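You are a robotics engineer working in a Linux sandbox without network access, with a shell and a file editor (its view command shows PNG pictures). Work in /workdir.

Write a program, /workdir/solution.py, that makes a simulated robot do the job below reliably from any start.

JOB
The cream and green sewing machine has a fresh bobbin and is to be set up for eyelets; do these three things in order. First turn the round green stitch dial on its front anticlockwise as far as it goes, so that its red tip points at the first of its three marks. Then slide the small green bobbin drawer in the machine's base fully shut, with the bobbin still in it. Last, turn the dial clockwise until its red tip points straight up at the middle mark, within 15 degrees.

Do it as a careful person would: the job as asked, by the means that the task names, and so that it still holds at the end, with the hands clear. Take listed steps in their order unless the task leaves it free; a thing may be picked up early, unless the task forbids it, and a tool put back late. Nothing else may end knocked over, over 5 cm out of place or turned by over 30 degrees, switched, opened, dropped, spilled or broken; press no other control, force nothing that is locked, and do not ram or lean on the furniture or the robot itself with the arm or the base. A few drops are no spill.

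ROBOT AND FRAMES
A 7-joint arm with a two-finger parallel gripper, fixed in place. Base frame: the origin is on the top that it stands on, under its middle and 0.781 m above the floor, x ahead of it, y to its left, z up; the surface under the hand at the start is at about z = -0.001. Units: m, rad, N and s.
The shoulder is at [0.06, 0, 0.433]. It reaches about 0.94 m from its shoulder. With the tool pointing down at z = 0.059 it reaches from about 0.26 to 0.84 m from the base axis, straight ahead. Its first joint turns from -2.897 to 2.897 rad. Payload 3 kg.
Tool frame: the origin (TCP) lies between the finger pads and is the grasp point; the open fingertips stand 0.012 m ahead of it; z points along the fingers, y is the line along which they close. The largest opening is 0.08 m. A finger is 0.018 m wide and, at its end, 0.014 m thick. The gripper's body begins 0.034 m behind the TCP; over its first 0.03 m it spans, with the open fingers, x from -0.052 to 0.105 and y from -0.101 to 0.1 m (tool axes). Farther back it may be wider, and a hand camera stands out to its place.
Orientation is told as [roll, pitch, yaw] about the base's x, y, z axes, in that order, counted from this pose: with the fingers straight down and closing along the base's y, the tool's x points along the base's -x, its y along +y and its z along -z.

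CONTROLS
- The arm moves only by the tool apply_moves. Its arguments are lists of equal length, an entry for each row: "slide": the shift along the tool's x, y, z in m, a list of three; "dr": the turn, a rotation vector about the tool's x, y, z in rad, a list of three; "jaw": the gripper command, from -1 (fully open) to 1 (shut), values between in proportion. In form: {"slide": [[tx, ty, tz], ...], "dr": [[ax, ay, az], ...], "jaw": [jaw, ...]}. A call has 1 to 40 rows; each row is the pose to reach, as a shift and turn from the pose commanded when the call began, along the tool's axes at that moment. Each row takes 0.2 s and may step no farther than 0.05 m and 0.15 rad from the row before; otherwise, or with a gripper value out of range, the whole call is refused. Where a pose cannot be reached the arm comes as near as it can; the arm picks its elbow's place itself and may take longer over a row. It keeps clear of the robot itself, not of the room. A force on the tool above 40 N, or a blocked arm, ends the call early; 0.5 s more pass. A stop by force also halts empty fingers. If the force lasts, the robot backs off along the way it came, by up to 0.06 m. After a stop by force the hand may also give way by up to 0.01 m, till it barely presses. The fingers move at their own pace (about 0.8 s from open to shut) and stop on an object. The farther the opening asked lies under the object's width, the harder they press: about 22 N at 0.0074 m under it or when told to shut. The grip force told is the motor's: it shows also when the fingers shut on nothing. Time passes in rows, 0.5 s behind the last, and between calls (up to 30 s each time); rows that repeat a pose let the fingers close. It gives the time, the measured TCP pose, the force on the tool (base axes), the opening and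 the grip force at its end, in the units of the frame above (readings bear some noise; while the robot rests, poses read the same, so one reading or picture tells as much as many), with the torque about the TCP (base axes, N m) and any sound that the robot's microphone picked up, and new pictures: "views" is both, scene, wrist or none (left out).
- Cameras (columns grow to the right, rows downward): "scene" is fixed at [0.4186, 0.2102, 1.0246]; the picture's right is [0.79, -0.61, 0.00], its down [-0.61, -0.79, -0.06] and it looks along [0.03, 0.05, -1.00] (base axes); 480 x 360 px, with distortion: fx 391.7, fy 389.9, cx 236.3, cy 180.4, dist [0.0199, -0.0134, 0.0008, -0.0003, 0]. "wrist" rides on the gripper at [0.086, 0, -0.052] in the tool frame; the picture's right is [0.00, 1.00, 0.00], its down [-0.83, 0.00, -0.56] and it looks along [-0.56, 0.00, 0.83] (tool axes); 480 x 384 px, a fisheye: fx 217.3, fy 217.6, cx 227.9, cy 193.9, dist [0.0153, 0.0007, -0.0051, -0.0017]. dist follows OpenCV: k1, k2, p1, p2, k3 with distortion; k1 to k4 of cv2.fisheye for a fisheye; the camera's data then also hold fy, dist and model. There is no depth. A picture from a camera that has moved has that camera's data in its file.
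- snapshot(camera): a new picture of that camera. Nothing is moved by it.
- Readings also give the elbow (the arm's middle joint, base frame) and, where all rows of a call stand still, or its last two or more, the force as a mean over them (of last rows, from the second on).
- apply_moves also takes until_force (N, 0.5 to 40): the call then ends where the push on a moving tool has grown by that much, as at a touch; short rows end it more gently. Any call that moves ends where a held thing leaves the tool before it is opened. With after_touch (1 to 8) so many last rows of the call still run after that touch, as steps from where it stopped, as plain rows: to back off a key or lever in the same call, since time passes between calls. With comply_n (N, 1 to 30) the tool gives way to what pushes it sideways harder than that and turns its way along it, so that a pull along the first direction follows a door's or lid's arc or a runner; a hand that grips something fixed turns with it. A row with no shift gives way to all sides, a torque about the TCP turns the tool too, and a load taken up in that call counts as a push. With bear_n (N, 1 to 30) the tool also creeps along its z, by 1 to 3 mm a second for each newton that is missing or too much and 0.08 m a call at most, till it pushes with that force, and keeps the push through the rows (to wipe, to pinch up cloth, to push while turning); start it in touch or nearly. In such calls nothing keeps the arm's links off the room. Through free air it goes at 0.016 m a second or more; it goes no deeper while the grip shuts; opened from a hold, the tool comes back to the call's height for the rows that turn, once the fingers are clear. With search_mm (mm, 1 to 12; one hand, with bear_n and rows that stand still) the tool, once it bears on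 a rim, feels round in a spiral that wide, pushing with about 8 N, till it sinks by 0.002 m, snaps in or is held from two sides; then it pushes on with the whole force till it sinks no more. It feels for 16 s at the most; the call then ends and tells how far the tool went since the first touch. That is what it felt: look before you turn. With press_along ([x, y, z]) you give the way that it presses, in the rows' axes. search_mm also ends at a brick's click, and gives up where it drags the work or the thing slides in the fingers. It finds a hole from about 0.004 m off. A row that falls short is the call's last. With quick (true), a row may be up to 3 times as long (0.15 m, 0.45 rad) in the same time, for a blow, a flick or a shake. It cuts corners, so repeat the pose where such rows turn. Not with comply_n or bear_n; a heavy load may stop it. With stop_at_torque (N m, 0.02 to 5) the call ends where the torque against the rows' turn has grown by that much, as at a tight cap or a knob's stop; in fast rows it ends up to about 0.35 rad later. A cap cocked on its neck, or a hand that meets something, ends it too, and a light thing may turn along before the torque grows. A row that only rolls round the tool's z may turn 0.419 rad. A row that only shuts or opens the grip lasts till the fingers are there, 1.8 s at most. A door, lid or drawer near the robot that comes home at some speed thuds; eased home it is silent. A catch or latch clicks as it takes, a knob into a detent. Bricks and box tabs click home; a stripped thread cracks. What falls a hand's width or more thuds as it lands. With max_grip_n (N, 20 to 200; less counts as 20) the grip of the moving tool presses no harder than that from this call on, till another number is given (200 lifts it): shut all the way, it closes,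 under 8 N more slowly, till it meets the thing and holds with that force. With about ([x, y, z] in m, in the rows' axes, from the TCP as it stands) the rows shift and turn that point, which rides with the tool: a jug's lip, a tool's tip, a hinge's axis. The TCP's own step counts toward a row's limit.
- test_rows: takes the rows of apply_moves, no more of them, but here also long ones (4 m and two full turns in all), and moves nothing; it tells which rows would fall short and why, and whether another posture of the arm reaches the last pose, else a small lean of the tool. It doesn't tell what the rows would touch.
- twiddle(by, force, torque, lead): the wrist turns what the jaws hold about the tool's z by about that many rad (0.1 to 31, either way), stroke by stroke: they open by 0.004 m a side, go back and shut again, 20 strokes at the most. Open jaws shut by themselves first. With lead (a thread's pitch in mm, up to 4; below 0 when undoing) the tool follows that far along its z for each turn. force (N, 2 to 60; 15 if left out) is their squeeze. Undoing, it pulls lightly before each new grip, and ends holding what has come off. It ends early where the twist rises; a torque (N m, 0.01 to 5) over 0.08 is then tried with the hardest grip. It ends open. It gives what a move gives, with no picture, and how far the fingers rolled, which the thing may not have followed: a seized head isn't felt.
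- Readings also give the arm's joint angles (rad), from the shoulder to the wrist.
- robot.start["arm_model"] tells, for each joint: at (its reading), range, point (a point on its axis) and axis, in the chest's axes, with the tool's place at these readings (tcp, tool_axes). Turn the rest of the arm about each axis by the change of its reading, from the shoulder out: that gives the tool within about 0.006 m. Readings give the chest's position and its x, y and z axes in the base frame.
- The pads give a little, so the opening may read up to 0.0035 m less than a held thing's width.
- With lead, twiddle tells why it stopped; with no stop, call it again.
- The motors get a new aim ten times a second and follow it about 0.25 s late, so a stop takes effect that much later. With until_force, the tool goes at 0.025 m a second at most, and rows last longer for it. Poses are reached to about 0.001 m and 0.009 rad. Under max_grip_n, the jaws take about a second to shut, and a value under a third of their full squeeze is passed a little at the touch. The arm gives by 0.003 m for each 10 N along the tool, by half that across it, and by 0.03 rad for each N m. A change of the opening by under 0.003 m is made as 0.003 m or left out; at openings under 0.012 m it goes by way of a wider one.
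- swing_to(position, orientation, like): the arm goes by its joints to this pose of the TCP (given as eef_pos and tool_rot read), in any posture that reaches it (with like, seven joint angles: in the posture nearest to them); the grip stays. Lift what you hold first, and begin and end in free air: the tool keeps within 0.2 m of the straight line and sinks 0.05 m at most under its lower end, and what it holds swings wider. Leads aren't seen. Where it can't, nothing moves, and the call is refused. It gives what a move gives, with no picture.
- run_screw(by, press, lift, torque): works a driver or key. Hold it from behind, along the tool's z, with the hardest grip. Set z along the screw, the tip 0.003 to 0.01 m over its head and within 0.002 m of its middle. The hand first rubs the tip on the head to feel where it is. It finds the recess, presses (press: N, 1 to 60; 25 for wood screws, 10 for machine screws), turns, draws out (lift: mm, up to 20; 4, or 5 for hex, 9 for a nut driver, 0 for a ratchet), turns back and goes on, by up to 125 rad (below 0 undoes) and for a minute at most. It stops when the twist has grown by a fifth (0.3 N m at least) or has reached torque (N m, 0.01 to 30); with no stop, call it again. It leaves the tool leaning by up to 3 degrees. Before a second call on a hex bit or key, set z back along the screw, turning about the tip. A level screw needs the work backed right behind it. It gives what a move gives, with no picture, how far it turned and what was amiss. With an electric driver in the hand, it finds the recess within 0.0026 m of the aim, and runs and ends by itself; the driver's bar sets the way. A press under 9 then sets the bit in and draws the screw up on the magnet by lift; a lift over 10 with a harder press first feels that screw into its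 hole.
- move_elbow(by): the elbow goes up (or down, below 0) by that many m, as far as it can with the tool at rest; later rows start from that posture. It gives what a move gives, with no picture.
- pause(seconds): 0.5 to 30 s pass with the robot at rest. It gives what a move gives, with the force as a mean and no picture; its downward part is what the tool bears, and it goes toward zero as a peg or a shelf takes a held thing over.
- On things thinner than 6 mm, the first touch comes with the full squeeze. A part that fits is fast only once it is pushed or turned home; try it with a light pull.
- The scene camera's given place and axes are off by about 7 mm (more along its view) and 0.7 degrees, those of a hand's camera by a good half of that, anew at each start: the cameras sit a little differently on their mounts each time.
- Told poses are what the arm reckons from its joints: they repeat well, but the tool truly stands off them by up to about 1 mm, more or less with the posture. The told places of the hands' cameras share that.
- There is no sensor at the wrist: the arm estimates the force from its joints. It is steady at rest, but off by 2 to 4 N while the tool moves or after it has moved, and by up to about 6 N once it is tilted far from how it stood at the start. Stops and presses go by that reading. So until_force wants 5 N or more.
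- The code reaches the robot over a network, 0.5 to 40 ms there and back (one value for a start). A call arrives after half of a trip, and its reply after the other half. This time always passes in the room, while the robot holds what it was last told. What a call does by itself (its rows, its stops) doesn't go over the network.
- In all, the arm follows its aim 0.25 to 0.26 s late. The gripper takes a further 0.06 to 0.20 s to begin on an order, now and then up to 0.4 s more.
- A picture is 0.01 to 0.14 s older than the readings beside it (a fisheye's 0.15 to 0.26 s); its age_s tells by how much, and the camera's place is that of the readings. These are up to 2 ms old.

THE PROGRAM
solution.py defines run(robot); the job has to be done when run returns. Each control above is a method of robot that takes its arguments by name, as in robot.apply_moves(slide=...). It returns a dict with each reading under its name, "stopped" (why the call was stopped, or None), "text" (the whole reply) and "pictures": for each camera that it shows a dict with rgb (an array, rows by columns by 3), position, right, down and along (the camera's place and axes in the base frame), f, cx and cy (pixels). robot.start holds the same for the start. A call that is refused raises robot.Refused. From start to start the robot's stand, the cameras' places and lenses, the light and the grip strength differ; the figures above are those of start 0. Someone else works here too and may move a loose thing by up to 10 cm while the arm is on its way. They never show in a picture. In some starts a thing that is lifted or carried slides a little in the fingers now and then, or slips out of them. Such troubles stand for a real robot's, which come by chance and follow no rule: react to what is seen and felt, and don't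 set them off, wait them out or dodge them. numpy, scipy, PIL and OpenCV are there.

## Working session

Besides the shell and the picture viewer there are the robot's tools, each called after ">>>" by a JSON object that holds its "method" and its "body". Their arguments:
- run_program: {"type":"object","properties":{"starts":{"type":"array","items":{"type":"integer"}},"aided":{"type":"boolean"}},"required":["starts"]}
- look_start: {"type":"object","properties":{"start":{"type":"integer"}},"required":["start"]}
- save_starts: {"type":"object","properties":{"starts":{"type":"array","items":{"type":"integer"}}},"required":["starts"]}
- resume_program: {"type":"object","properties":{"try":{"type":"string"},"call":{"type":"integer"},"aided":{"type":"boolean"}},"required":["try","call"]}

Start 0 reads:
t: 0.0
eef_pos: [0.4923, -0.1346, 0.4048]
tool_rot: [0.0, 0.0, 0.0]
ft_force: [0.0, 0.0, 0.0]
moment: [0.0, 0.0, 0.0]
grip_width: 0.08
grip_force: 0.1
joint angles: [0.003, -0.264, -0.295, 2.419, -0.093, 0.977, -0.23]
elbow: [0.054, -0.024, 0.7589]
chest position: [0.0001, -0.0001, 0.433]
chest axes: [[1.0, -0.0004, 0.0], [0.0004, 1.0, 0.0], [0.0, 0.0, 1.0]]
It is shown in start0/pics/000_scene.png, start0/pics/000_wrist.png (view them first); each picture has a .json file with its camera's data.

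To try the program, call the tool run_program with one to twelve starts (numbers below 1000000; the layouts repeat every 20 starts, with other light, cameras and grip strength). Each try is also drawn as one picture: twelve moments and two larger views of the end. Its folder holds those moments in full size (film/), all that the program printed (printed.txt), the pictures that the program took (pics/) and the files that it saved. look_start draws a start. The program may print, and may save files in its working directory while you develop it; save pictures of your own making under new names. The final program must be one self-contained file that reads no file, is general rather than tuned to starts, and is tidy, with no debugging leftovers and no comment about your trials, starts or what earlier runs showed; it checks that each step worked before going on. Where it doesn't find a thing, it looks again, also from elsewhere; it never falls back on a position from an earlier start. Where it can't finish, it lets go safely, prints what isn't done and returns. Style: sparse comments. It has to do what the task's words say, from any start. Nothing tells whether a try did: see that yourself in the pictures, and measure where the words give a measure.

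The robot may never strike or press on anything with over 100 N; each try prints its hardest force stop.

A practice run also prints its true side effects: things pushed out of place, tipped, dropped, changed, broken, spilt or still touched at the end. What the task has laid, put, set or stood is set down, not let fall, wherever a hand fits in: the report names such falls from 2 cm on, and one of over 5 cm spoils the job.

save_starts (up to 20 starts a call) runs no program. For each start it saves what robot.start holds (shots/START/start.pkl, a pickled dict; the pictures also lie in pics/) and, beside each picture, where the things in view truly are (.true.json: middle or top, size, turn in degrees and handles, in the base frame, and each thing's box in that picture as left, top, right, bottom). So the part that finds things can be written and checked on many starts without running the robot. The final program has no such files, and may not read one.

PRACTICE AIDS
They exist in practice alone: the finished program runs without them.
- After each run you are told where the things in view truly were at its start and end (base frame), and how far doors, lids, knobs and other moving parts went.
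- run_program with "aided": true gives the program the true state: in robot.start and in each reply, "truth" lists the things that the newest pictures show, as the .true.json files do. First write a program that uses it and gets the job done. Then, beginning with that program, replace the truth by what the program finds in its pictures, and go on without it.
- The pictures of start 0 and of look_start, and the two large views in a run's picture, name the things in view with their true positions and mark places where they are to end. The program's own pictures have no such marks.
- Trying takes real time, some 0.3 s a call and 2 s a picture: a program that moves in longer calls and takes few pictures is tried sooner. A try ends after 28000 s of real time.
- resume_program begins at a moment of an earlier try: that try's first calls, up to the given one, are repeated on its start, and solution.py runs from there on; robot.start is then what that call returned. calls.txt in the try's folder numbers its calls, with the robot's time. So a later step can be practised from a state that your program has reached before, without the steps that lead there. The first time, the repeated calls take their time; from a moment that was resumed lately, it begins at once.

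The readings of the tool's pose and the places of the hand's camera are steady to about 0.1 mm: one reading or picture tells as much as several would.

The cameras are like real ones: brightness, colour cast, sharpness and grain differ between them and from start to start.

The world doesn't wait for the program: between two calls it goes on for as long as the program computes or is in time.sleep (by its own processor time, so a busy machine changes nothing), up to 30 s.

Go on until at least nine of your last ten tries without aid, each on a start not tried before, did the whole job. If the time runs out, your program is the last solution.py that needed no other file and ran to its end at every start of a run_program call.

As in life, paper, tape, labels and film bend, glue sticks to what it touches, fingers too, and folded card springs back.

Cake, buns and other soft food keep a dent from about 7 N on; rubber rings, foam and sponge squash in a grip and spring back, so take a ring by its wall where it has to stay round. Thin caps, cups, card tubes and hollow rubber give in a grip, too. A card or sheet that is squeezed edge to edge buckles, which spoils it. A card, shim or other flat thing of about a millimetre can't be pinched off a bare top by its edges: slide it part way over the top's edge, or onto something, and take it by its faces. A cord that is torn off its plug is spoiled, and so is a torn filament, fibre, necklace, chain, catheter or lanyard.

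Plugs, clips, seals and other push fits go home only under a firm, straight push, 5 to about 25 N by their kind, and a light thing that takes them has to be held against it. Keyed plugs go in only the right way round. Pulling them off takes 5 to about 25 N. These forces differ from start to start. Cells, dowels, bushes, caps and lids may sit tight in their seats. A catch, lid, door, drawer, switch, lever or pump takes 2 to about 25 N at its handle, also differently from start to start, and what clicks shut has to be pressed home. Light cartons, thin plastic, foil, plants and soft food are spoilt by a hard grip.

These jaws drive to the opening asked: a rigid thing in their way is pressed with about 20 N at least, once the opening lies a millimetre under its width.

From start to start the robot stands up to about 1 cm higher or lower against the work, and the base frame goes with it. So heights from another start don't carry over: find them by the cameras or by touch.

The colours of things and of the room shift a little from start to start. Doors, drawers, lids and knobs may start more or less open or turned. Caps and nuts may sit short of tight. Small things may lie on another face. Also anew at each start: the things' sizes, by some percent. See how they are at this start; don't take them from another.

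```bash
cd /workdir; ls -laR . | head -50; cat start0/pics/*.json
```

```text
.:
total 16
drwxr-xr-x  4 agent agent 4096 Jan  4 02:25 .
drwxr-xr-x 22 root  root  4096 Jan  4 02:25 ..
drwxr-xr-x  2 agent agent 4096 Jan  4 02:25 pics
drwxr-xr-x  3 agent agent 4096 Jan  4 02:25 start0

./pics:
total 8
drwxr-xr-x 2 agent agent 4096 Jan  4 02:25 .
drwxr-xr-x 4 agent agent 4096 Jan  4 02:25 ..

./start0:
total 12
drwxr-xr-x 3 agent agent 4096 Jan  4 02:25 .
drwxr-xr-x 4 agent agent 4096 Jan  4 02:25 ..
drwxr-xr-x 2 agent agent 4096 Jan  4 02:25 pics

./start0/pics:
total 584
drwxr-xr-x 2 agent agent   4096 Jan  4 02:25 .
drwxr-xr-x 3 agent agent   4096 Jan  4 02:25 ..
-rw-r--r-- 1 agent agent    277 Jan  1  1970 000_scene.json
-rw-r--r-- 1 agent agent 266509 Jan  1  1970 000_scene.png
-rw-r--r-- 1 agent agent    267 Jan  1  1970 000_wrist.json
-rw-r--r-- 1 agent agent 310228 Jan  1  1970 000_wrist.png
{"position": [0.4186, 0.2102, 1.0246], "right": [0.7948, -0.6069, 0.0], "down": [-0.6059, -0.7935, -0.0567], "along": [0.0344, 0.0451, -0.9984], "f": 391.7, "cx": 236.3, "cy": 180.4, "fy": 389.9, "dist": [0.0199, -0.0134, 0.0008, -0.0003, 0], "model": "radial", "age_s": 0.024}{"position": [0.4053, -0.1346, 0.4577], "right": [0.0008, 1.0, 0.0006], "down": [0.8279, -0.001, 0.561], "along": [0.561, 0.0, -0.8279], "f": 217.3, "cx": 227.9, "cy": 193.9, "fy": 217.6, "dist": [0.0153, 0.0007, -0.0051, -0.0017], "model": "fisheye", "age_s": 0.208}
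```

View /workdir/start0/pics/000_scene.png

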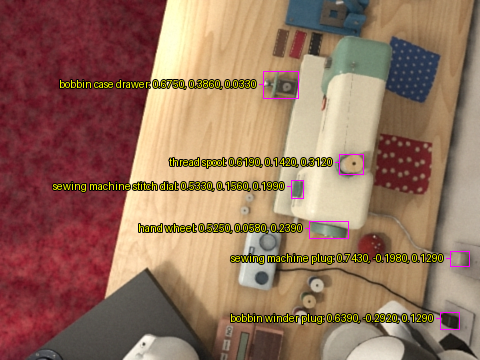

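View /workdir/start0/pics/000_wrist.png

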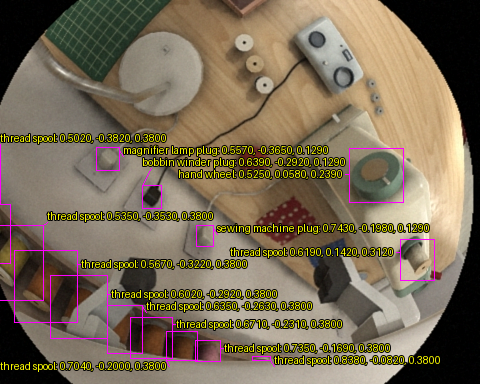

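>>> {"method": "save_starts", "body": {"starts": [0,1,2,3,4,5,6,7,8,9,10,11,12,13,14,15,16,17,18,19]}}

```text
shots/0: start.pkl, pics/000_scene.true.json, pics/000_wrist.true.json
shots/1: start.pkl, pics/000_scene.true.json, pics/000_wrist.true.json
shots/2: start.pkl, pics/000_scene.true.json, pics/000_wrist.true.json
shots/3: start.pkl, pics/000_scene.true.json, pics/000_wrist.true.json
shots/4: start.pkl, pics/000_scene.true.json, pics/000_wrist.true.json
shots/5: start.pkl, pics/000_scene.true.json, pics/000_wrist.true.json
shots/6: start.pkl, pics/000_scene.true.json, pics/000_wrist.true.json
shots/7: start.pkl, pics/000_scene.true.json, pics/000_wrist.true.json
shots/8: start.pkl, pics/000_scene.true.json, pics/000_wrist.true.json
shots/9: start.pkl, pics/000_scene.true.json, pics/000_wrist.true.json
shots/10: start.pkl, pics/000_scene.true.json, pics/000_wrist.true.json
shots/11: start.pkl, pics/000_scene.true.json, pics/000_wrist.true.json
shots/12: start.pkl, pics/000_scene.true.json, pics/000_wrist.true.json
shots/13: start.pkl, pics/000_scene.true.json, pics/000_wrist.true.json
shots/14: start.pkl, pics/000_scene.true.json, pics/000_wrist.true.json
shots/15: start.pkl, pics/000_scene.true.json, pics/000_wrist.true.json
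shots/16: start.pkl, pics/000_scene.true.json, pics/000_wrist.true.json
shots/17: start.pkl, pics/000_scene.true.json, pics/000_wrist.true.json
shots/18: start.pkl, pics/000_scene.true.json, pics/000_wrist.true.json
shots/19: start.pkl, pics/000_scene.true.json, pics/000_wrist.true.json
```

```bash
cd /workdir; ls -R shots | head -30; cat shots/0/pics/*scene.true.json; nproc; free -g; python -V; pip list 2>/dev/null
```

```text
shots:
0
1
10
11
12
13
14
15
16
17
18
19
2
3
4
5
6
7
8
9

shots/0:
pics
start.pkl

shots/0/pics:
000_scene.json
000_scene.png
000_scene.true.json
{"time_s": 0.0, "things": [{"name": "sewing machine stitch dial", "centre": [0.533, 0.156, 0.199], "handles": [[0.529, 0.16, 0.199]], "moves": "turns", "axis": [0.67, -0.74, 0.0], "pivot": [0.538, 0.15, 0.199], "now": 160.0, "shut_open": [0.0, 160.0], "box": [291, 180, 303, 198]}, {"name": "bobbin case drawer", "centre": [0.675, 0.386, 0.033], "handles": [[0.656, 0.408, 0.035]], "moves": "slides", "axis": [-0.67, 0.74, 0.0], "now": 0.0581, "shut_open": [0.0, 0.06], "box": [263, 71, 298, 98]}, {"name": "thread spool", "centre": [0.602, -0.292, 0.38], "size": [0.032, 0.03, 0.046], "yaw": 119.0, "tilt": 0, "foot_top_z": [0.357, 0.403]}, {"name": "thread spool", "centre": [0.635, -0.263, 0.38], "size": [0.032, 0.03, 0.046], "yaw": 125.0, "tilt": 0, "foot_top_z": [0.357, 0.403]}, {"name": "thread spool", "centre": [0.567, -0.322, 0.38], "size": [0.032, 0.03, 0.046], "yaw": 84.0, "tilt": 0, "foot_top_z": [0.357, 0.403]}, {"name": "thread spool", "centre": [0.671, -0.231, 0.38], "size": [0.032, 0.03, 0.046], "yaw": -51.0, "tilt": 0, "foot_top_z": [0.357, 0.403]}, {"name": "thread spool", "centre": [0.704, -0.2, 0.38], "size": [0.032, 0.03, 0.046], "yaw": 139.0, "tilt": 0, "foot_top_z": [0.357, 0.403]}, {"name":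 "thread spool", "centre": [0.535, -0.353, 0.38], "size": [0.032, 0.03, 0.046], "yaw": -150.0, "tilt": 0, "foot_top_z": [0.357, 0.403]}, {"name": "thread spool", "centre": [0.735, -0.169, 0.38], "size": [0.032, 0.03, 0.046], "yaw": 20.0, "tilt": 0, "foot_top_z": [0.357, 0.403]}, {"name": "thread spool", "centre": [0.502, -0.382, 0.38], "size": [0.032, 0.03, 0.046], "yaw": 84.0, "tilt": 0, "foot_top_z": [0.357, 0.403]}, {"name": "hand wheel", "centre": [0.525, 0.058, 0.239], "moves": "turns", "axis": [-0.74, -0.67, 0.0], "pivot": [0.526, 0.058, 0.239], "now": -0.0, "shut_open": [0.0, 360.0], "box": [309, 221, 348, 238]}, {"name": "thread spool", "centre": [0.619, 0.142, 0.312], "size": [0.032, 0.03, 0.046], "yaw": -121.0, "tilt": 0, "foot_top_z": [0.289, 0.335], "box": [339, 154, 363, 174]}, {"name": "bobbin winder plug", "centre": [0.639, -0.292, 0.129], "size": [0.028, 0.032, 0.043], "yaw": -138.0, "tilt": 90, "foot_top_z": [0.113, 0.145], "box": [440, 312, 459, 329]}, {"name": "thread spool", "centre": [0.838, -0.082, 0.38], "size": [0.032, 0.03, 0.046], "yaw": 123.0, "tilt": 0, "foot_top_z": [0.357, 0.403]}, {"name": "magnifier lamp plug", "centre": [0.557, -0.365, 0.129], "size": [0.028, 0.032, 0.043], "yaw": -138.0, "tilt": 90, "foot_top_z": [0.113, 0.145]}, {"name": "sewing machine plug", "centre": [0.743, -0.198, 0.129], "size": [0.028, 0.032, 0.043], "yaw": -138.0, "tilt": 90, "foot_top_z": [0.113, 0.145], "box": [450, 251, 469, 266]}]}2
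               total        used        free      shared  buff/cache   available
Mem:               3           0           3           0           0           3
Swap:              0           0           0
Python 3.13.15
```

```bash
cd /workdir; cat > ov.py <<'E'
import pickle, json, numpy as np, cv2
np.set_printoptions(precision=3,suppress=True,linewidth=200)
ims=[];ws=[]
for s in range(20):
    d=pickle.load(open(f'shots/{s}/start.pkl','rb'))
    if s==0:
        for k,v in d.items():
            if k!='pictures': print(k,v)
        print({k:(v if k!='rgb' else v.shape) for k,v in d['pictures']['scene'].items()})
    ims.append(d['pictures']['scene']['rgb']);ws.append(d['pictures']['wrist']['rgb'])
    t=json.load(open(f'shots/{s}/pics/000_scene.true.json'))['things']
    print(s,d['eef_pos'],d['tool_rot'],d['pictures']['scene']['position'],d['pictures']['scene']['along'],ims[-1].shape,ws[-1].shape)
    for x in t:
        if 'dial' in x['name'] or 'drawer' in x['name'] or 'wheel' in x['name']:
            print('   ',{k:v for k,v in x.items()})
for n,L in (('s',ims),('w',ws)):
  for j in range(0,20,12):
    M=L[j:j+12]; M=M+[np.zeros_like(M[0])]*(-len(M)%4)
    cv2.imwrite(f'pics/ov_{n}{j}.png',np.vstack([np.hstack(M[i:i+4]) for i in range(0,len(M),4)])[:,:,::-1])
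E
python ov.py
```

```text
stopped None
text t: 0.0
eef_pos: [0.4923, -0.1346, 0.4048]
tool_rot: [0.0, 0.0, 0.0]
ft_force: [0.0, 0.0, 0.0]
moment: [0.0, 0.0, 0.0]
grip_width: 0.08
grip_force: 0.1
joint angles: [0.003, -0.264, -0.295, 2.419, -0.093, 0.977, -0.23]
elbow: [0.054, -0.024, 0.7589]
chest position: [0.0001, -0.0001, 0.433]
chest axes: [[1.0, -0.0004, 0.0], [0.0004, 1.0, 0.0], [0.0, 0.0, 1.0]]
t 0.0
eef_pos [0.4923, -0.1346, 0.4048]
tool_rot [0.0, 0.0, 0.0]
ft_force [0.0, 0.0, 0.0]
moment [0.0, 0.0, 0.0]
grip_width 0.08
grip_force 0.1
joint angles [0.003, -0.264, -0.295, 2.419, -0.093, 0.977, -0.23]
elbow [0.054, -0.024, 0.7589]
chest position [0.0001, -0.0001, 0.433]
chest axes [[1.0, -0.0004, 0.0], [0.0004, 1.0, 0.0], [0.0, 0.0, 1.0]]
arm_model {'at': [0.00419, -0.26407, -0.29531, 2.41938, -0.09198, 0.97756, -0.23003], 'range': [[-2.86234, 2.86234], [-1.72788, 1.72788], [-2.86234, 2.86234], [0.10472, 3.03687], [-2.86234, 2.86234], [-0.57596, 3.12414], [-3.64774, 2.07694]], 'point': [[0.06, 0.0, 0.0], [0.06, 0.0, 0.0], [-0.0225, -0.0003, 0.3051], [0.0538, -0.024, 0.3257], [0.4068, -0.1145, 0.179], [0.4068, -0.1145, 0.179], [0.4924, -0.1345, 0.072]], 'axis': [[0.0, 0.0, 1.0], [-0.0042, 1.0, 0.0], [-0.2611, -0.0011, 0.9653], [0.277, 0.9579, 0.076], [0.8072, -0.189, -0.5593], [0.2279, 0.9737, -0.0002], [-0.0003, -0.0001, -1.0]], 'slides': [False, False, False, False, False, False, False], 'tcp': [0.4924, -0.1345, -0.028], 'tool_axes': [[-1.0, 0.0, 0.0003], [0.0, 1.0, -0.0001], [-0.0003, -0.0001, -1.0]]}
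{'position': array([0.419, 0.21 , 1.025]), 'right': array([ 0.795, -0.607,  0.   ]), 'down': array([-0.606, -0.793, -0.057]), 'along': array([ 0.034,  0.045, -0.998]), 'f': 391.7, 'cx': 236.3, 'cy': 180.4, 'fy': 389.9, 'dist': array([ 0.02 , -0.013,  0.001, -0.   ,  0.   ]), 'model': 'radial', 'age_s': 0.024, 'rgb': (360, 480, 3)}
0 [0.4923, -0.1346, 0.4048] [0.0, 0.0, 0.0] [0.419 0.21  1.025] [ 0.034  0.045 -0.998] (360, 480, 3) (384, 480, 3)
    {'name': 'sewing machine stitch dial', 'centre': [0.533, 0.156, 0.199], 'handles': [[0.529, 0.16, 0.199]], 'moves': 'turns', 'axis': [0.67, -0.74, 0.0], 'pivot': [0.538, 0.15, 0.199], 'now': 160.0, 'shut_open': [0.0, 160.0], 'box': [291, 180, 303, 198]}
    {'name': 'bobbin case drawer', 'centre': [0.675, 0.386, 0.033], 'handles': [[0.656, 0.408, 0.035]], 'moves': 'slides', 'axis': [-0.67, 0.74, 0.0], 'now': 0.0581, 'shut_open': [0.0, 0.06], 'box': [263, 71, 298, 98]}
    {'name': 'hand wheel', 'centre': [0.525, 0.058, 0.239], 'moves': 'turns', 'axis': [-0.74, -0.67, 0.0], 'pivot': [0.526, 0.058, 0.239], 'now': -0.0, 'shut_open': [0.0, 360.0], 'box': [309, 221, 348, 238]}
1 [0.351, 0.3351, 0.3494] [0.0, 0.0, -0.002] [0.117 0.527 1.002] [-0.038  0.037 -0.999] (360, 480, 3) (384, 480, 3)
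    {'name': 'sewing machine stitch dial', 'centre': [0.211, 0.572, 0.197], 'handles': [[0.206, 0.572, 0.197]], 'moves': 'turns', 'axis': [1.0, 0.09, 0.0], 'pivot': [0.22, 0.573, 0.197], 'now': 160.0, 'shut_open': [0.0, 160.0], 'box': [284, 218, 305, 239]}
    {'name': 'bobbin case drawer', 'centre': [0.116, 0.825, 0.031], 'handles': [[0.086, 0.823, 0.033]], 'moves': 'slides', 'axis': [-1.0, -0.09, 0.0], 'now': 0.0556, 'shut_open': [0.0, 0.06], 'box': [325, 92, 366, 131]}
    {'name': 'hand wheel', 'centre': [0.285, 0.508, 0.237], 'moves': 'turns', 'axis': [0.09, -1.0, 0.0], 'pivot': [0.285, 0.509, 0.237], 'now': -0.0, 'shut_open': [0.0, 360.0], 'box': [280, 272, 322, 312]}
2 [0.5527, -0.0294, 0.3834] [0.0, 0.0, 0.0] [0.365 0.389 0.997] [ 0.159 -0.048 -0.986] (360, 480, 3) (384, 480, 3)
    {'name': 'sewing machine stitch dial', 'centre': [0.567, 0.294, 0.197], 'handles': [[0.562, 0.298, 0.197]], 'moves': 'turns', 'axis': [0.75, -0.66, 0.0], 'pivot': [0.573, 0.289, 0.197], 'now': 160.0, 'shut_open': [0.0, 160.0], 'box': [249, 119, 272, 137]}
    {'name': 'bobbin case drawer', 'centre': [0.683, 0.538, 0.031], 'handles': [[0.661, 0.558, 0.033]], 'moves': 'slides', 'axis': [-0.75, 0.66, 0.0], 'now': 0.0569, 'shut_open': [0.0, 0.06], 'box': [109, 105, 146, 147]}
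    {'name': 'hand wheel', 'centre': [0.57, 0.196, 0.237], 'moves': 'turns', 'axis': [-0.66, -0.75, 0.0], 'pivot': [0.571, 0.196, 0.237], 'now': -0.0, 'shut_open': [0.0, 360.0], 'box': [305, 79, 334, 124]}
3 [0.2821, 0.4834, 0.3625] [0.0, 0.0, 0.0] [0.51  0.257 1.02 ] [-0.013  0.025 -1.   ] (360, 480, 3) (384, 480, 3)
    {'name': 'sewing machine stitch dial', 'centre': [0.572, 0.2, 0.195], 'handles': [[0.568, 0.204, 0.195]], 'moves': 'turns', 'axis': [0.66, -0.75, 0.0], 'pivot': [0.577, 0.194, 0.195], 'now': 160.0, 'shut_open': [0.0, 160.0], 'box': [227, 237, 249, 250]}
    {'name': 'bobbin case drawer', 'centre': [0.715, 0.43, 0.03], 'handles': [[0.696, 0.452, 0.031]], 'moves': 'slides', 'axis': [-0.66, 0.75, 0.0], 'now': 0.06, 'shut_open': [0.0, 0.06], 'box': [349, 180, 385, 221]}
4 [0.5342, -0.0165, 0.3524] [0.0, 0.0, 0.0] [0.641 0.226 1.012] [-0.219  0.098 -0.971] (360, 480, 3) (384, 480, 3)
    {'name': 'sewing machine stitch dial', 'centre': [0.567, 0.208, 0.194], 'handles': [[0.563, 0.212, 0.194]], 'moves': 'turns', 'axis': [0.68, -0.73, 0.0], 'pivot': [0.573, 0.202, 0.194], 'now': 160.0, 'shut_open': [0.0, 160.0], 'box': [198, 250, 222, 268]}
    {'name': 'bobbin case drawer', 'centre': [0.704, 0.442, 0.028], 'handles': [[0.684, 0.464, 0.03]], 'moves': 'slides', 'axis': [-0.68, 0.73, 0.0], 'now': 0.06, 'shut_open': [0.0, 0.06], 'box': [333, 263, 371, 309]}
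    {'name': 'hand wheel', 'centre': [0.561, 0.11, 0.234], 'moves': 'turns', 'axis': [-0.73, -0.68, 0.0], 'pivot': [0.562, 0.111, 0.234], 'now': -0.0, 'shut_open': [0.0, 360.0], 'box': [131, 258, 161, 306]}
5 [0.2834, 0.3971, 0.3324] [0.0, 0.0, 0.0] [0.554 0.288 1.005] [-0.133  0.071 -0.989] (360, 480, 3) (384, 480, 3)
    {'name': 'sewing machine stitch dial', 'centre': [0.556, 0.259, 0.197], 'handles': [[0.551, 0.263, 0.197]], 'moves': 'turns', 'axis': [0.74, -0.67, 0.0], 'pivot': [0.562, 0.253, 0.197], 'now': 160.0, 'shut_open': [0.0, 160.0], 'box': [211, 252, 234, 268]}
    {'name': 'bobbin case drawer', 'centre': [0.674, 0.503, 0.031], 'handles': [[0.652, 0.523, 0.033]], 'moves': 'slides', 'axis': [-0.74, 0.67, 0.0], 'now': 0.058, 'shut_open': [0.0, 0.06], 'box': [344, 236, 379, 281]}
    {'name': 'hand wheel', 'centre': [0.558, 0.161, 0.237], 'moves': 'turns', 'axis': [-0.67, -0.74, 0.0], 'pivot': [0.559, 0.161, 0.237], 'now': -0.0, 'shut_open': [0.0, 360.0], 'box': [153, 270, 177, 319]}
6 [0.5389, 0.0071, 0.4337] [0.0, 0.0, 0.002] [ 0.534 -0.238  1.004] [-0.017  0.142 -0.99 ] (360, 480, 3) (384, 480, 3)
    {'name': 'sewing machine stitch dial', 'centre': [0.519, -0.261, 0.197], 'handles': [[0.519, -0.255, 0.197]], 'moves': 'turns', 'axis': [-0.08, -1.0, 0.0], 'pivot': [0.518, -0.269, 0.197], 'now': 160.0, 'shut_open': [0.0, 160.0], 'box': [209, 259, 232, 275]}
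    {'name': 'bobbin case drawer', 'centre': [0.784, -0.204, 0.031], 'handles': [[0.787, -0.174, 0.033]], 'moves': 'slides', 'axis': [0.08, 1.0, 0.0], 'now': 0.06, 'shut_open': [0.0, 0.06], 'box': [343, 235, 378, 280]}
    {'name': 'hand wheel', 'centre': [0.443, -0.323, 0.237], 'moves': 'turns', 'axis': [-1.0, 0.08, 0.0], 'pivot': [0.444, -0.323, 0.237], 'now': -0.0, 'shut_open': [0.0, 360.0], 'box': [153, 280, 176, 329]}
7 [0.2028, 0.4562, 0.3266] [0.0, 0.0, 0.0] [0.238 0.516 0.997] [ 0.283 -0.32  -0.904] (360, 480, 3) (384, 480, 3)
    {'name': 'sewing machine stitch dial', 'centre': [0.536, 0.215, 0.195], 'handles': [[0.531, 0.219, 0.195]], 'moves': 'turns', 'axis': [0.76, -0.65, 0.0], 'pivot': [0.542, 0.21, 0.195], 'now': 160.0, 'shut_open': [0.0, 160.0], 'box': [214, 153, 234, 168]}
    {'name': 'bobbin case drawer', 'centre': [0.646, 0.463, 0.029], 'handles': [[0.623, 0.483, 0.031]], 'moves': 'slides', 'axis': [-0.76, 0.65, 0.0], 'now': 0.06, 'shut_open': [0.0, 0.06], 'box': [90, 223, 124, 264]}
8 [0.3735, 0.1615, 0.4301] [0.0, 0.0, 0.0] [0.747 0.398 0.967] [-0.304 -0.097 -0.948] (360, 480, 3) (384, 480, 3)
    {'name': 'sewing machine stitch dial', 'centre': [0.594, 0.239, 0.191], 'handles': [[0.59, 0.243, 0.191]], 'moves': 'turns', 'axis': [0.7, -0.72, 0.0], 'pivot': [0.6, 0.233, 0.191], 'now': 160.0, 'shut_open': [0.0, 160.0], 'box': [181, 197, 196, 216]}
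    {'name': 'bobbin case drawer', 'centre': [0.727, 0.474, 0.025], 'handles': [[0.707, 0.496, 0.027]], 'moves': 'slides', 'axis': [-0.7, 0.72, 0.0], 'now': 0.0578, 'shut_open': [0.0, 0.06], 'box': [250, 295, 289, 327]}
    {'name': 'hand wheel', 'centre': [0.591, 0.14, 0.231], 'moves': 'turns', 'axis': [-0.72, -0.7, 0.0], 'pivot': [0.591, 0.141, 0.231], 'now': -0.0, 'shut_open': [0.0, 360.0], 'box': [120, 173, 155, 193]}
9 [0.4525, 0.2774, 0.4254] [0.0, 0.0, 0.0] [0.518 0.066 0.966] [-0.023  0.371 -0.928] (360, 480, 3) (384, 480, 3)
    {'name': 'sewing machine stitch dial', 'centre': [0.606, 0.245, 0.199], 'handles': [[0.602, 0.249, 0.199]], 'moves': 'turns', 'axis': [0.72, -0.7, 0.0], 'pivot': [0.612, 0.24, 0.199], 'now': 160.0, 'shut_open': [0.0, 160.0], 'box': [294, 248, 316, 269]}
    {'name': 'bobbin case drawer', 'centre': [0.733, 0.484, 0.033], 'handles': [[0.712, 0.505, 0.035]], 'moves': 'slides', 'axis': [-0.72, 0.7, 0.0], 'now': 0.0572, 'shut_open': [0.0, 0.06], 'box': [344, 153, 384, 191]}
    {'name': 'hand wheel', 'centre': [0.606, 0.147, 0.239], 'moves': 'turns', 'axis': [-0.7, -0.72, 0.0], 'pivot': [0.607, 0.148, 0.239], 'now': -0.0, 'shut_open': [0.0, 360.0], 'box': [287, 298, 332, 345]}
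10 [0.1425, 0.4121, 0.3401] [0.0, 0.0, 0.002] [0.269 0.448 1.013] [ 0.248 -0.156 -0.956] (360, 480, 3) (384, 480, 3)
    {'name': 'sewing machine stitch dial', 'centre': [0.536, 0.273, 0.191], 'handles': [[0.531, 0.277, 0.191]], 'moves': 'turns', 'axis': [0.77, -0.63, 0.0], 'pivot': [0.542, 0.268, 0.191], 'now': 160.0, 'shut_open': [0.0, 160.0], 'box': [230, 140, 250, 154]}
    {'name': 'bobbin case drawer', 'centre': [0.643, 0.521, 0.026], 'handles': [[0.62, 0.54, 0.027]], 'moves': 'slides', 'axis': [-0.77, 0.63, 0.0], 'now': 0.0557, 'shut_open': [0.0, 0.06], 'box': [96, 170, 129, 210]}
11 [0.4943, 0.0609, 0.4091] [0.0, 0.0, 0.0] [0.273 0.257 0.956] [ 0.32   0.081 -0.944] (360, 480, 3) (384, 480, 3)
    {'name': 'sewing machine stitch dial', 'centre': [0.586, 0.256, 0.198], 'handles': [[0.582, 0.26, 0.198]], 'moves': 'turns', 'axis': [0.73, -0.68, 0.0], 'pivot': [0.592, 0.25, 0.198], 'now': 160.0, 'shut_open': [0.0, 160.0], 'box': [260, 159, 277, 177]}
    {'name': 'bobbin case drawer', 'centre': [0.707, 0.499, 0.032], 'handles': [[0.686, 0.519, 0.034]], 'moves': 'slides', 'axis': [-0.73, 0.68, 0.0], 'now': 0.06, 'shut_open': [0.0, 0.06], 'box': [168, 112, 202, 141]}
    {'name': 'hand wheel', 'centre': [0.587, 0.157, 0.238], 'moves': 'turns', 'axis': [-0.68, -0.73, 0.0], 'pivot': [0.588, 0.158, 0.238], 'now': -0.0, 'shut_open': [0.0, 360.0], 'box': [303, 157, 339, 187]}
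12 [0.3256, 0.3264, 0.4227] [-0.001, 0.0, 0.0] [0.514 0.189 1.   ] [-0.043  0.053 -0.998] (360, 480, 3) (384, 480, 3)
    {'name': 'sewing machine stitch dial', 'centre': [0.556, 0.164, 0.192], 'handles': [[0.552, 0.168, 0.192]], 'moves': 'turns', 'axis': [0.71, -0.71, 0.0], 'pivot': [0.562, 0.158, 0.192], 'now': 160.0, 'shut_open': [0.0, 160.0], 'box': [237, 237, 259, 250]}
    {'name': 'bobbin case drawer', 'centre': [0.685, 0.403, 0.027], 'handles': [[0.664, 0.424, 0.028]], 'moves': 'slides', 'axis': [-0.71, 0.71, 0.0], 'now': 0.06, 'shut_open': [0.0, 0.06], 'box': [352, 171, 387, 214]}
    {'name': 'hand wheel', 'centre': [0.554, 0.066, 0.232], 'moves': 'turns', 'axis': [-0.71, -0.71, 0.0], 'pivot': [0.555, 0.066, 0.232], 'now': -0.0, 'shut_open': [0.0, 360.0], 'box': [199, 271, 216, 318]}
13 [0.4125, 0.2627, 0.3969] [0.0, 0.0, -0.002] [0.446 0.036 1.321] [ 0.045  0.267 -0.963] (360, 480, 3) (384, 480, 3)
    {'name': 'sewing machine stitch dial', 'centre': [0.588, 0.231, 0.196], 'handles': [[0.583, 0.235, 0.196]], 'moves': 'turns', 'axis': [0.71, -0.7, 0.0], 'pivot': [0.593, 0.225, 0.196], 'now': 160.0, 'shut_open': [0.0, 160.0], 'box': [271, 208, 285, 224]}
    {'name': 'bobbin case drawer', 'centre': [0.716, 0.469, 0.03], 'handles': [[0.695, 0.49, 0.032]], 'moves': 'slides', 'axis': [-0.71, 0.7, 0.0], 'now': 0.0566, 'shut_open': [0.0, 0.06], 'box': [289, 127, 320, 154]}
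    {'name': 'hand wheel', 'centre': [0.587, 0.132, 0.236], 'moves': 'turns', 'axis': [-0.7, -0.71, 0.0], 'pivot': [0.587, 0.133, 0.236], 'now': -0.0, 'shut_open': [0.0, 360.0], 'box': [272, 243, 303, 269]}
14 [0.5058, 0.1947, 0.4295] [0.0, 0.0, 0.0] [0.378 0.415 0.993] [ 0.057 -0.155 -0.986] (360, 480, 3) (384, 480, 3)
    {'name': 'sewing machine stitch dial', 'centre': [0.508, 0.242, 0.195], 'handles': [[0.504, 0.246, 0.195]], 'moves': 'turns', 'axis': [0.78, -0.62, 0.0], 'pivot': [0.515, 0.237, 0.195], 'now': 160.0, 'shut_open': [0.0, 160.0], 'box': [185, 132, 207, 152]}
    {'name': 'bobbin case drawer', 'centre': [0.611, 0.493, 0.029], 'handles': [[0.588, 0.511, 0.031]], 'moves': 'slides', 'axis': [-0.78, 0.62, 0.0], 'now': 0.057, 'shut_open': [0.0, 0.06], 'box': [86, 233, 125, 278]}
    {'name': 'hand wheel', 'centre': [0.518, 0.144, 0.235], 'moves': 'turns', 'axis': [-0.62, -0.78, 0.0], 'pivot': [0.518, 0.145, 0.235], 'now': -0.0, 'shut_open': [0.0, 360.0], 'box': [199, 58, 226, 101]}
15 [0.4947, -0.0342, 0.3459] [0.0, -0.002, 0.0] [0.518 0.441 1.009] [-0.077 -0.109 -0.991] (360, 480, 3) (384, 480, 3)
    {'name': 'sewing machine stitch dial', 'centre': [0.554, 0.29, 0.191], 'handles': [[0.549, 0.293, 0.191]], 'moves': 'turns', 'axis': [0.78, -0.63, 0.0], 'pivot': [0.56, 0.284, 0.191], 'now': 160.0, 'shut_open': [0.0, 160.0], 'box': [176, 173, 186, 189]}
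    {'name': 'bobbin case drawer', 'centre': [0.66, 0.538, 0.025], 'handles': [[0.637, 0.557, 0.027]], 'moves': 'slides', 'axis': [-0.78, 0.63, 0.0], 'now': 0.0567, 'shut_open': [0.0, 0.06], 'box': [191, 279, 225, 306]}
    {'name': 'hand wheel', 'centre': [0.562, 0.191, 0.231], 'moves': 'turns', 'axis': [-0.63, -0.78, 0.0], 'pivot': [0.562, 0.192, 0.231], 'now': -0.0, 'shut_open': [0.0, 360.0], 'box': [131, 135, 166, 148]}
16 [0.4848, -0.0104, 0.4264] [0.0, 0.0, 0.002] [0.434 0.271 1.012] [ 0.076  0.041 -0.996] (360, 480, 3) (384, 480, 3)
    {'name': 'sewing machine stitch dial', 'centre': [0.577, 0.228, 0.199], 'handles': [[0.573, 0.232, 0.199]], 'moves': 'turns', 'axis': [0.71, -0.71, 0.0], 'pivot': [0.583, 0.223, 0.199], 'now': 160.0, 'shut_open': [0.0, 160.0], 'box': [271, 162, 283, 178]}
    {'name': 'bobbin case drawer', 'centre': [0.705, 0.468, 0.033], 'handles': [[0.684, 0.489, 0.035]], 'moves': 'slides', 'axis': [-0.71, 0.71, 0.0], 'now': 0.06, 'shut_open': [0.0, 0.06], 'box': [205, 87, 236, 111]}
    {'name': 'hand wheel', 'centre': [0.575, 0.13, 0.239], 'moves': 'turns', 'axis': [-0.71, -0.71, 0.0], 'pivot': [0.576, 0.131, 0.239], 'now': -0.0, 'shut_open': [0.0, 360.0], 'box': [303, 180, 337, 198]}
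17 [0.4825, 0.0496, 0.4265] [0.0, 0.0, 0.0] [0.62  0.331 0.996] [-0.301  0.    -0.954] (360, 480, 3) (384, 480, 3)
    {'name': 'sewing machine stitch dial', 'centre': [0.496, 0.251, 0.195], 'handles': [[0.492, 0.255, 0.195]], 'moves': 'turns', 'axis': [0.78, -0.62, 0.0], 'pivot': [0.503, 0.246, 0.195], 'now': 160.0, 'shut_open': [0.0, 160.0], 'box': [183, 240, 204, 259]}
    {'name': 'bobbin case drawer', 'centre': [0.601, 0.5, 0.029], 'handles': [[0.577, 0.519, 0.031]], 'moves': 'slides', 'axis': [-0.78, 0.62, 0.0], 'now': 0.0554, 'shut_open': [0.0, 0.06], 'box': [299, 296, 337, 337]}
    {'name': 'hand wheel', 'centre': [0.506, 0.153, 0.235], 'moves': 'turns', 'axis': [-0.62, -0.78, 0.0], 'pivot': [0.506, 0.154, 0.235], 'now': -0.0, 'shut_open': [0.0, 360.0], 'box': [112, 233, 147, 272]}
18 [0.557, 0.0533, 0.414] [0.0, 0.0, 0.0] [0.317 0.475 0.964] [ 0.254 -0.175 -0.951] (360, 480, 3) (384, 480, 3)
    {'name': 'sewing machine stitch dial', 'centre': [0.57, 0.301, 0.195], 'handles': [[0.566, 0.304, 0.195]], 'moves': 'turns', 'axis': [0.78, -0.63, 0.0], 'pivot': [0.577, 0.296, 0.195], 'now': 160.0, 'shut_open': [0.0, 160.0], 'box': [228, 144, 249, 158]}
    {'name': 'bobbin case drawer', 'centre': [0.677, 0.549, 0.029], 'handles': [[0.654, 0.568, 0.031]], 'moves': 'slides', 'axis': [-0.78, 0.63, 0.0], 'now': 0.0558, 'shut_open': [0.0, 0.06], 'box': [89, 181, 124, 223]}
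    {'name': 'hand wheel', 'centre': [0.579, 0.203, 0.235], 'moves': 'turns', 'axis': [-0.63, -0.78, 0.0], 'pivot': [0.579, 0.203, 0.235], 'now': -0.0, 'shut_open': [0.0, 360.0], 'box': [276, 87, 294, 130]}
19 [0.2022, 0.4269, 0.3319] [0.0, 0.0, 0.0] [0.728 0.475 0.963] [-0.35  -0.134 -0.927] (360, 480, 3) (384, 480, 3)
    {'name': 'sewing machine stitch dial', 'centre': [0.561, 0.294, 0.2], 'handles': [[0.556, 0.297, 0.2]], 'moves': 'turns', 'axis': [0.77, -0.64, 0.0], 'pivot': [0.567, 0.288, 0.2], 'now': 160.0, 'shut_open': [0.0, 160.0], 'box': [173, 206, 188, 224]}
    {'name': 'bobbin case drawer', 'centre': [0.667, 0.543, 0.034], 'handles': [[0.645, 0.562, 0.036]], 'moves': 'slides', 'axis': [-0.77, 0.64, 0.0], 'now': 0.06, 'shut_open': [0.0, 0.06], 'box': [245, 299, 283, 332]}
    {'name': 'hand wheel', 'centre': [0.567, 0.195, 0.24], 'moves': 'turns', 'axis': [-0.64, -0.77, 0.0], 'pivot': [0.568, 0.196, 0.24], 'now': -0.0, 'shut_open': [0.0, 360.0], 'box': [113, 182, 147, 202]}
```

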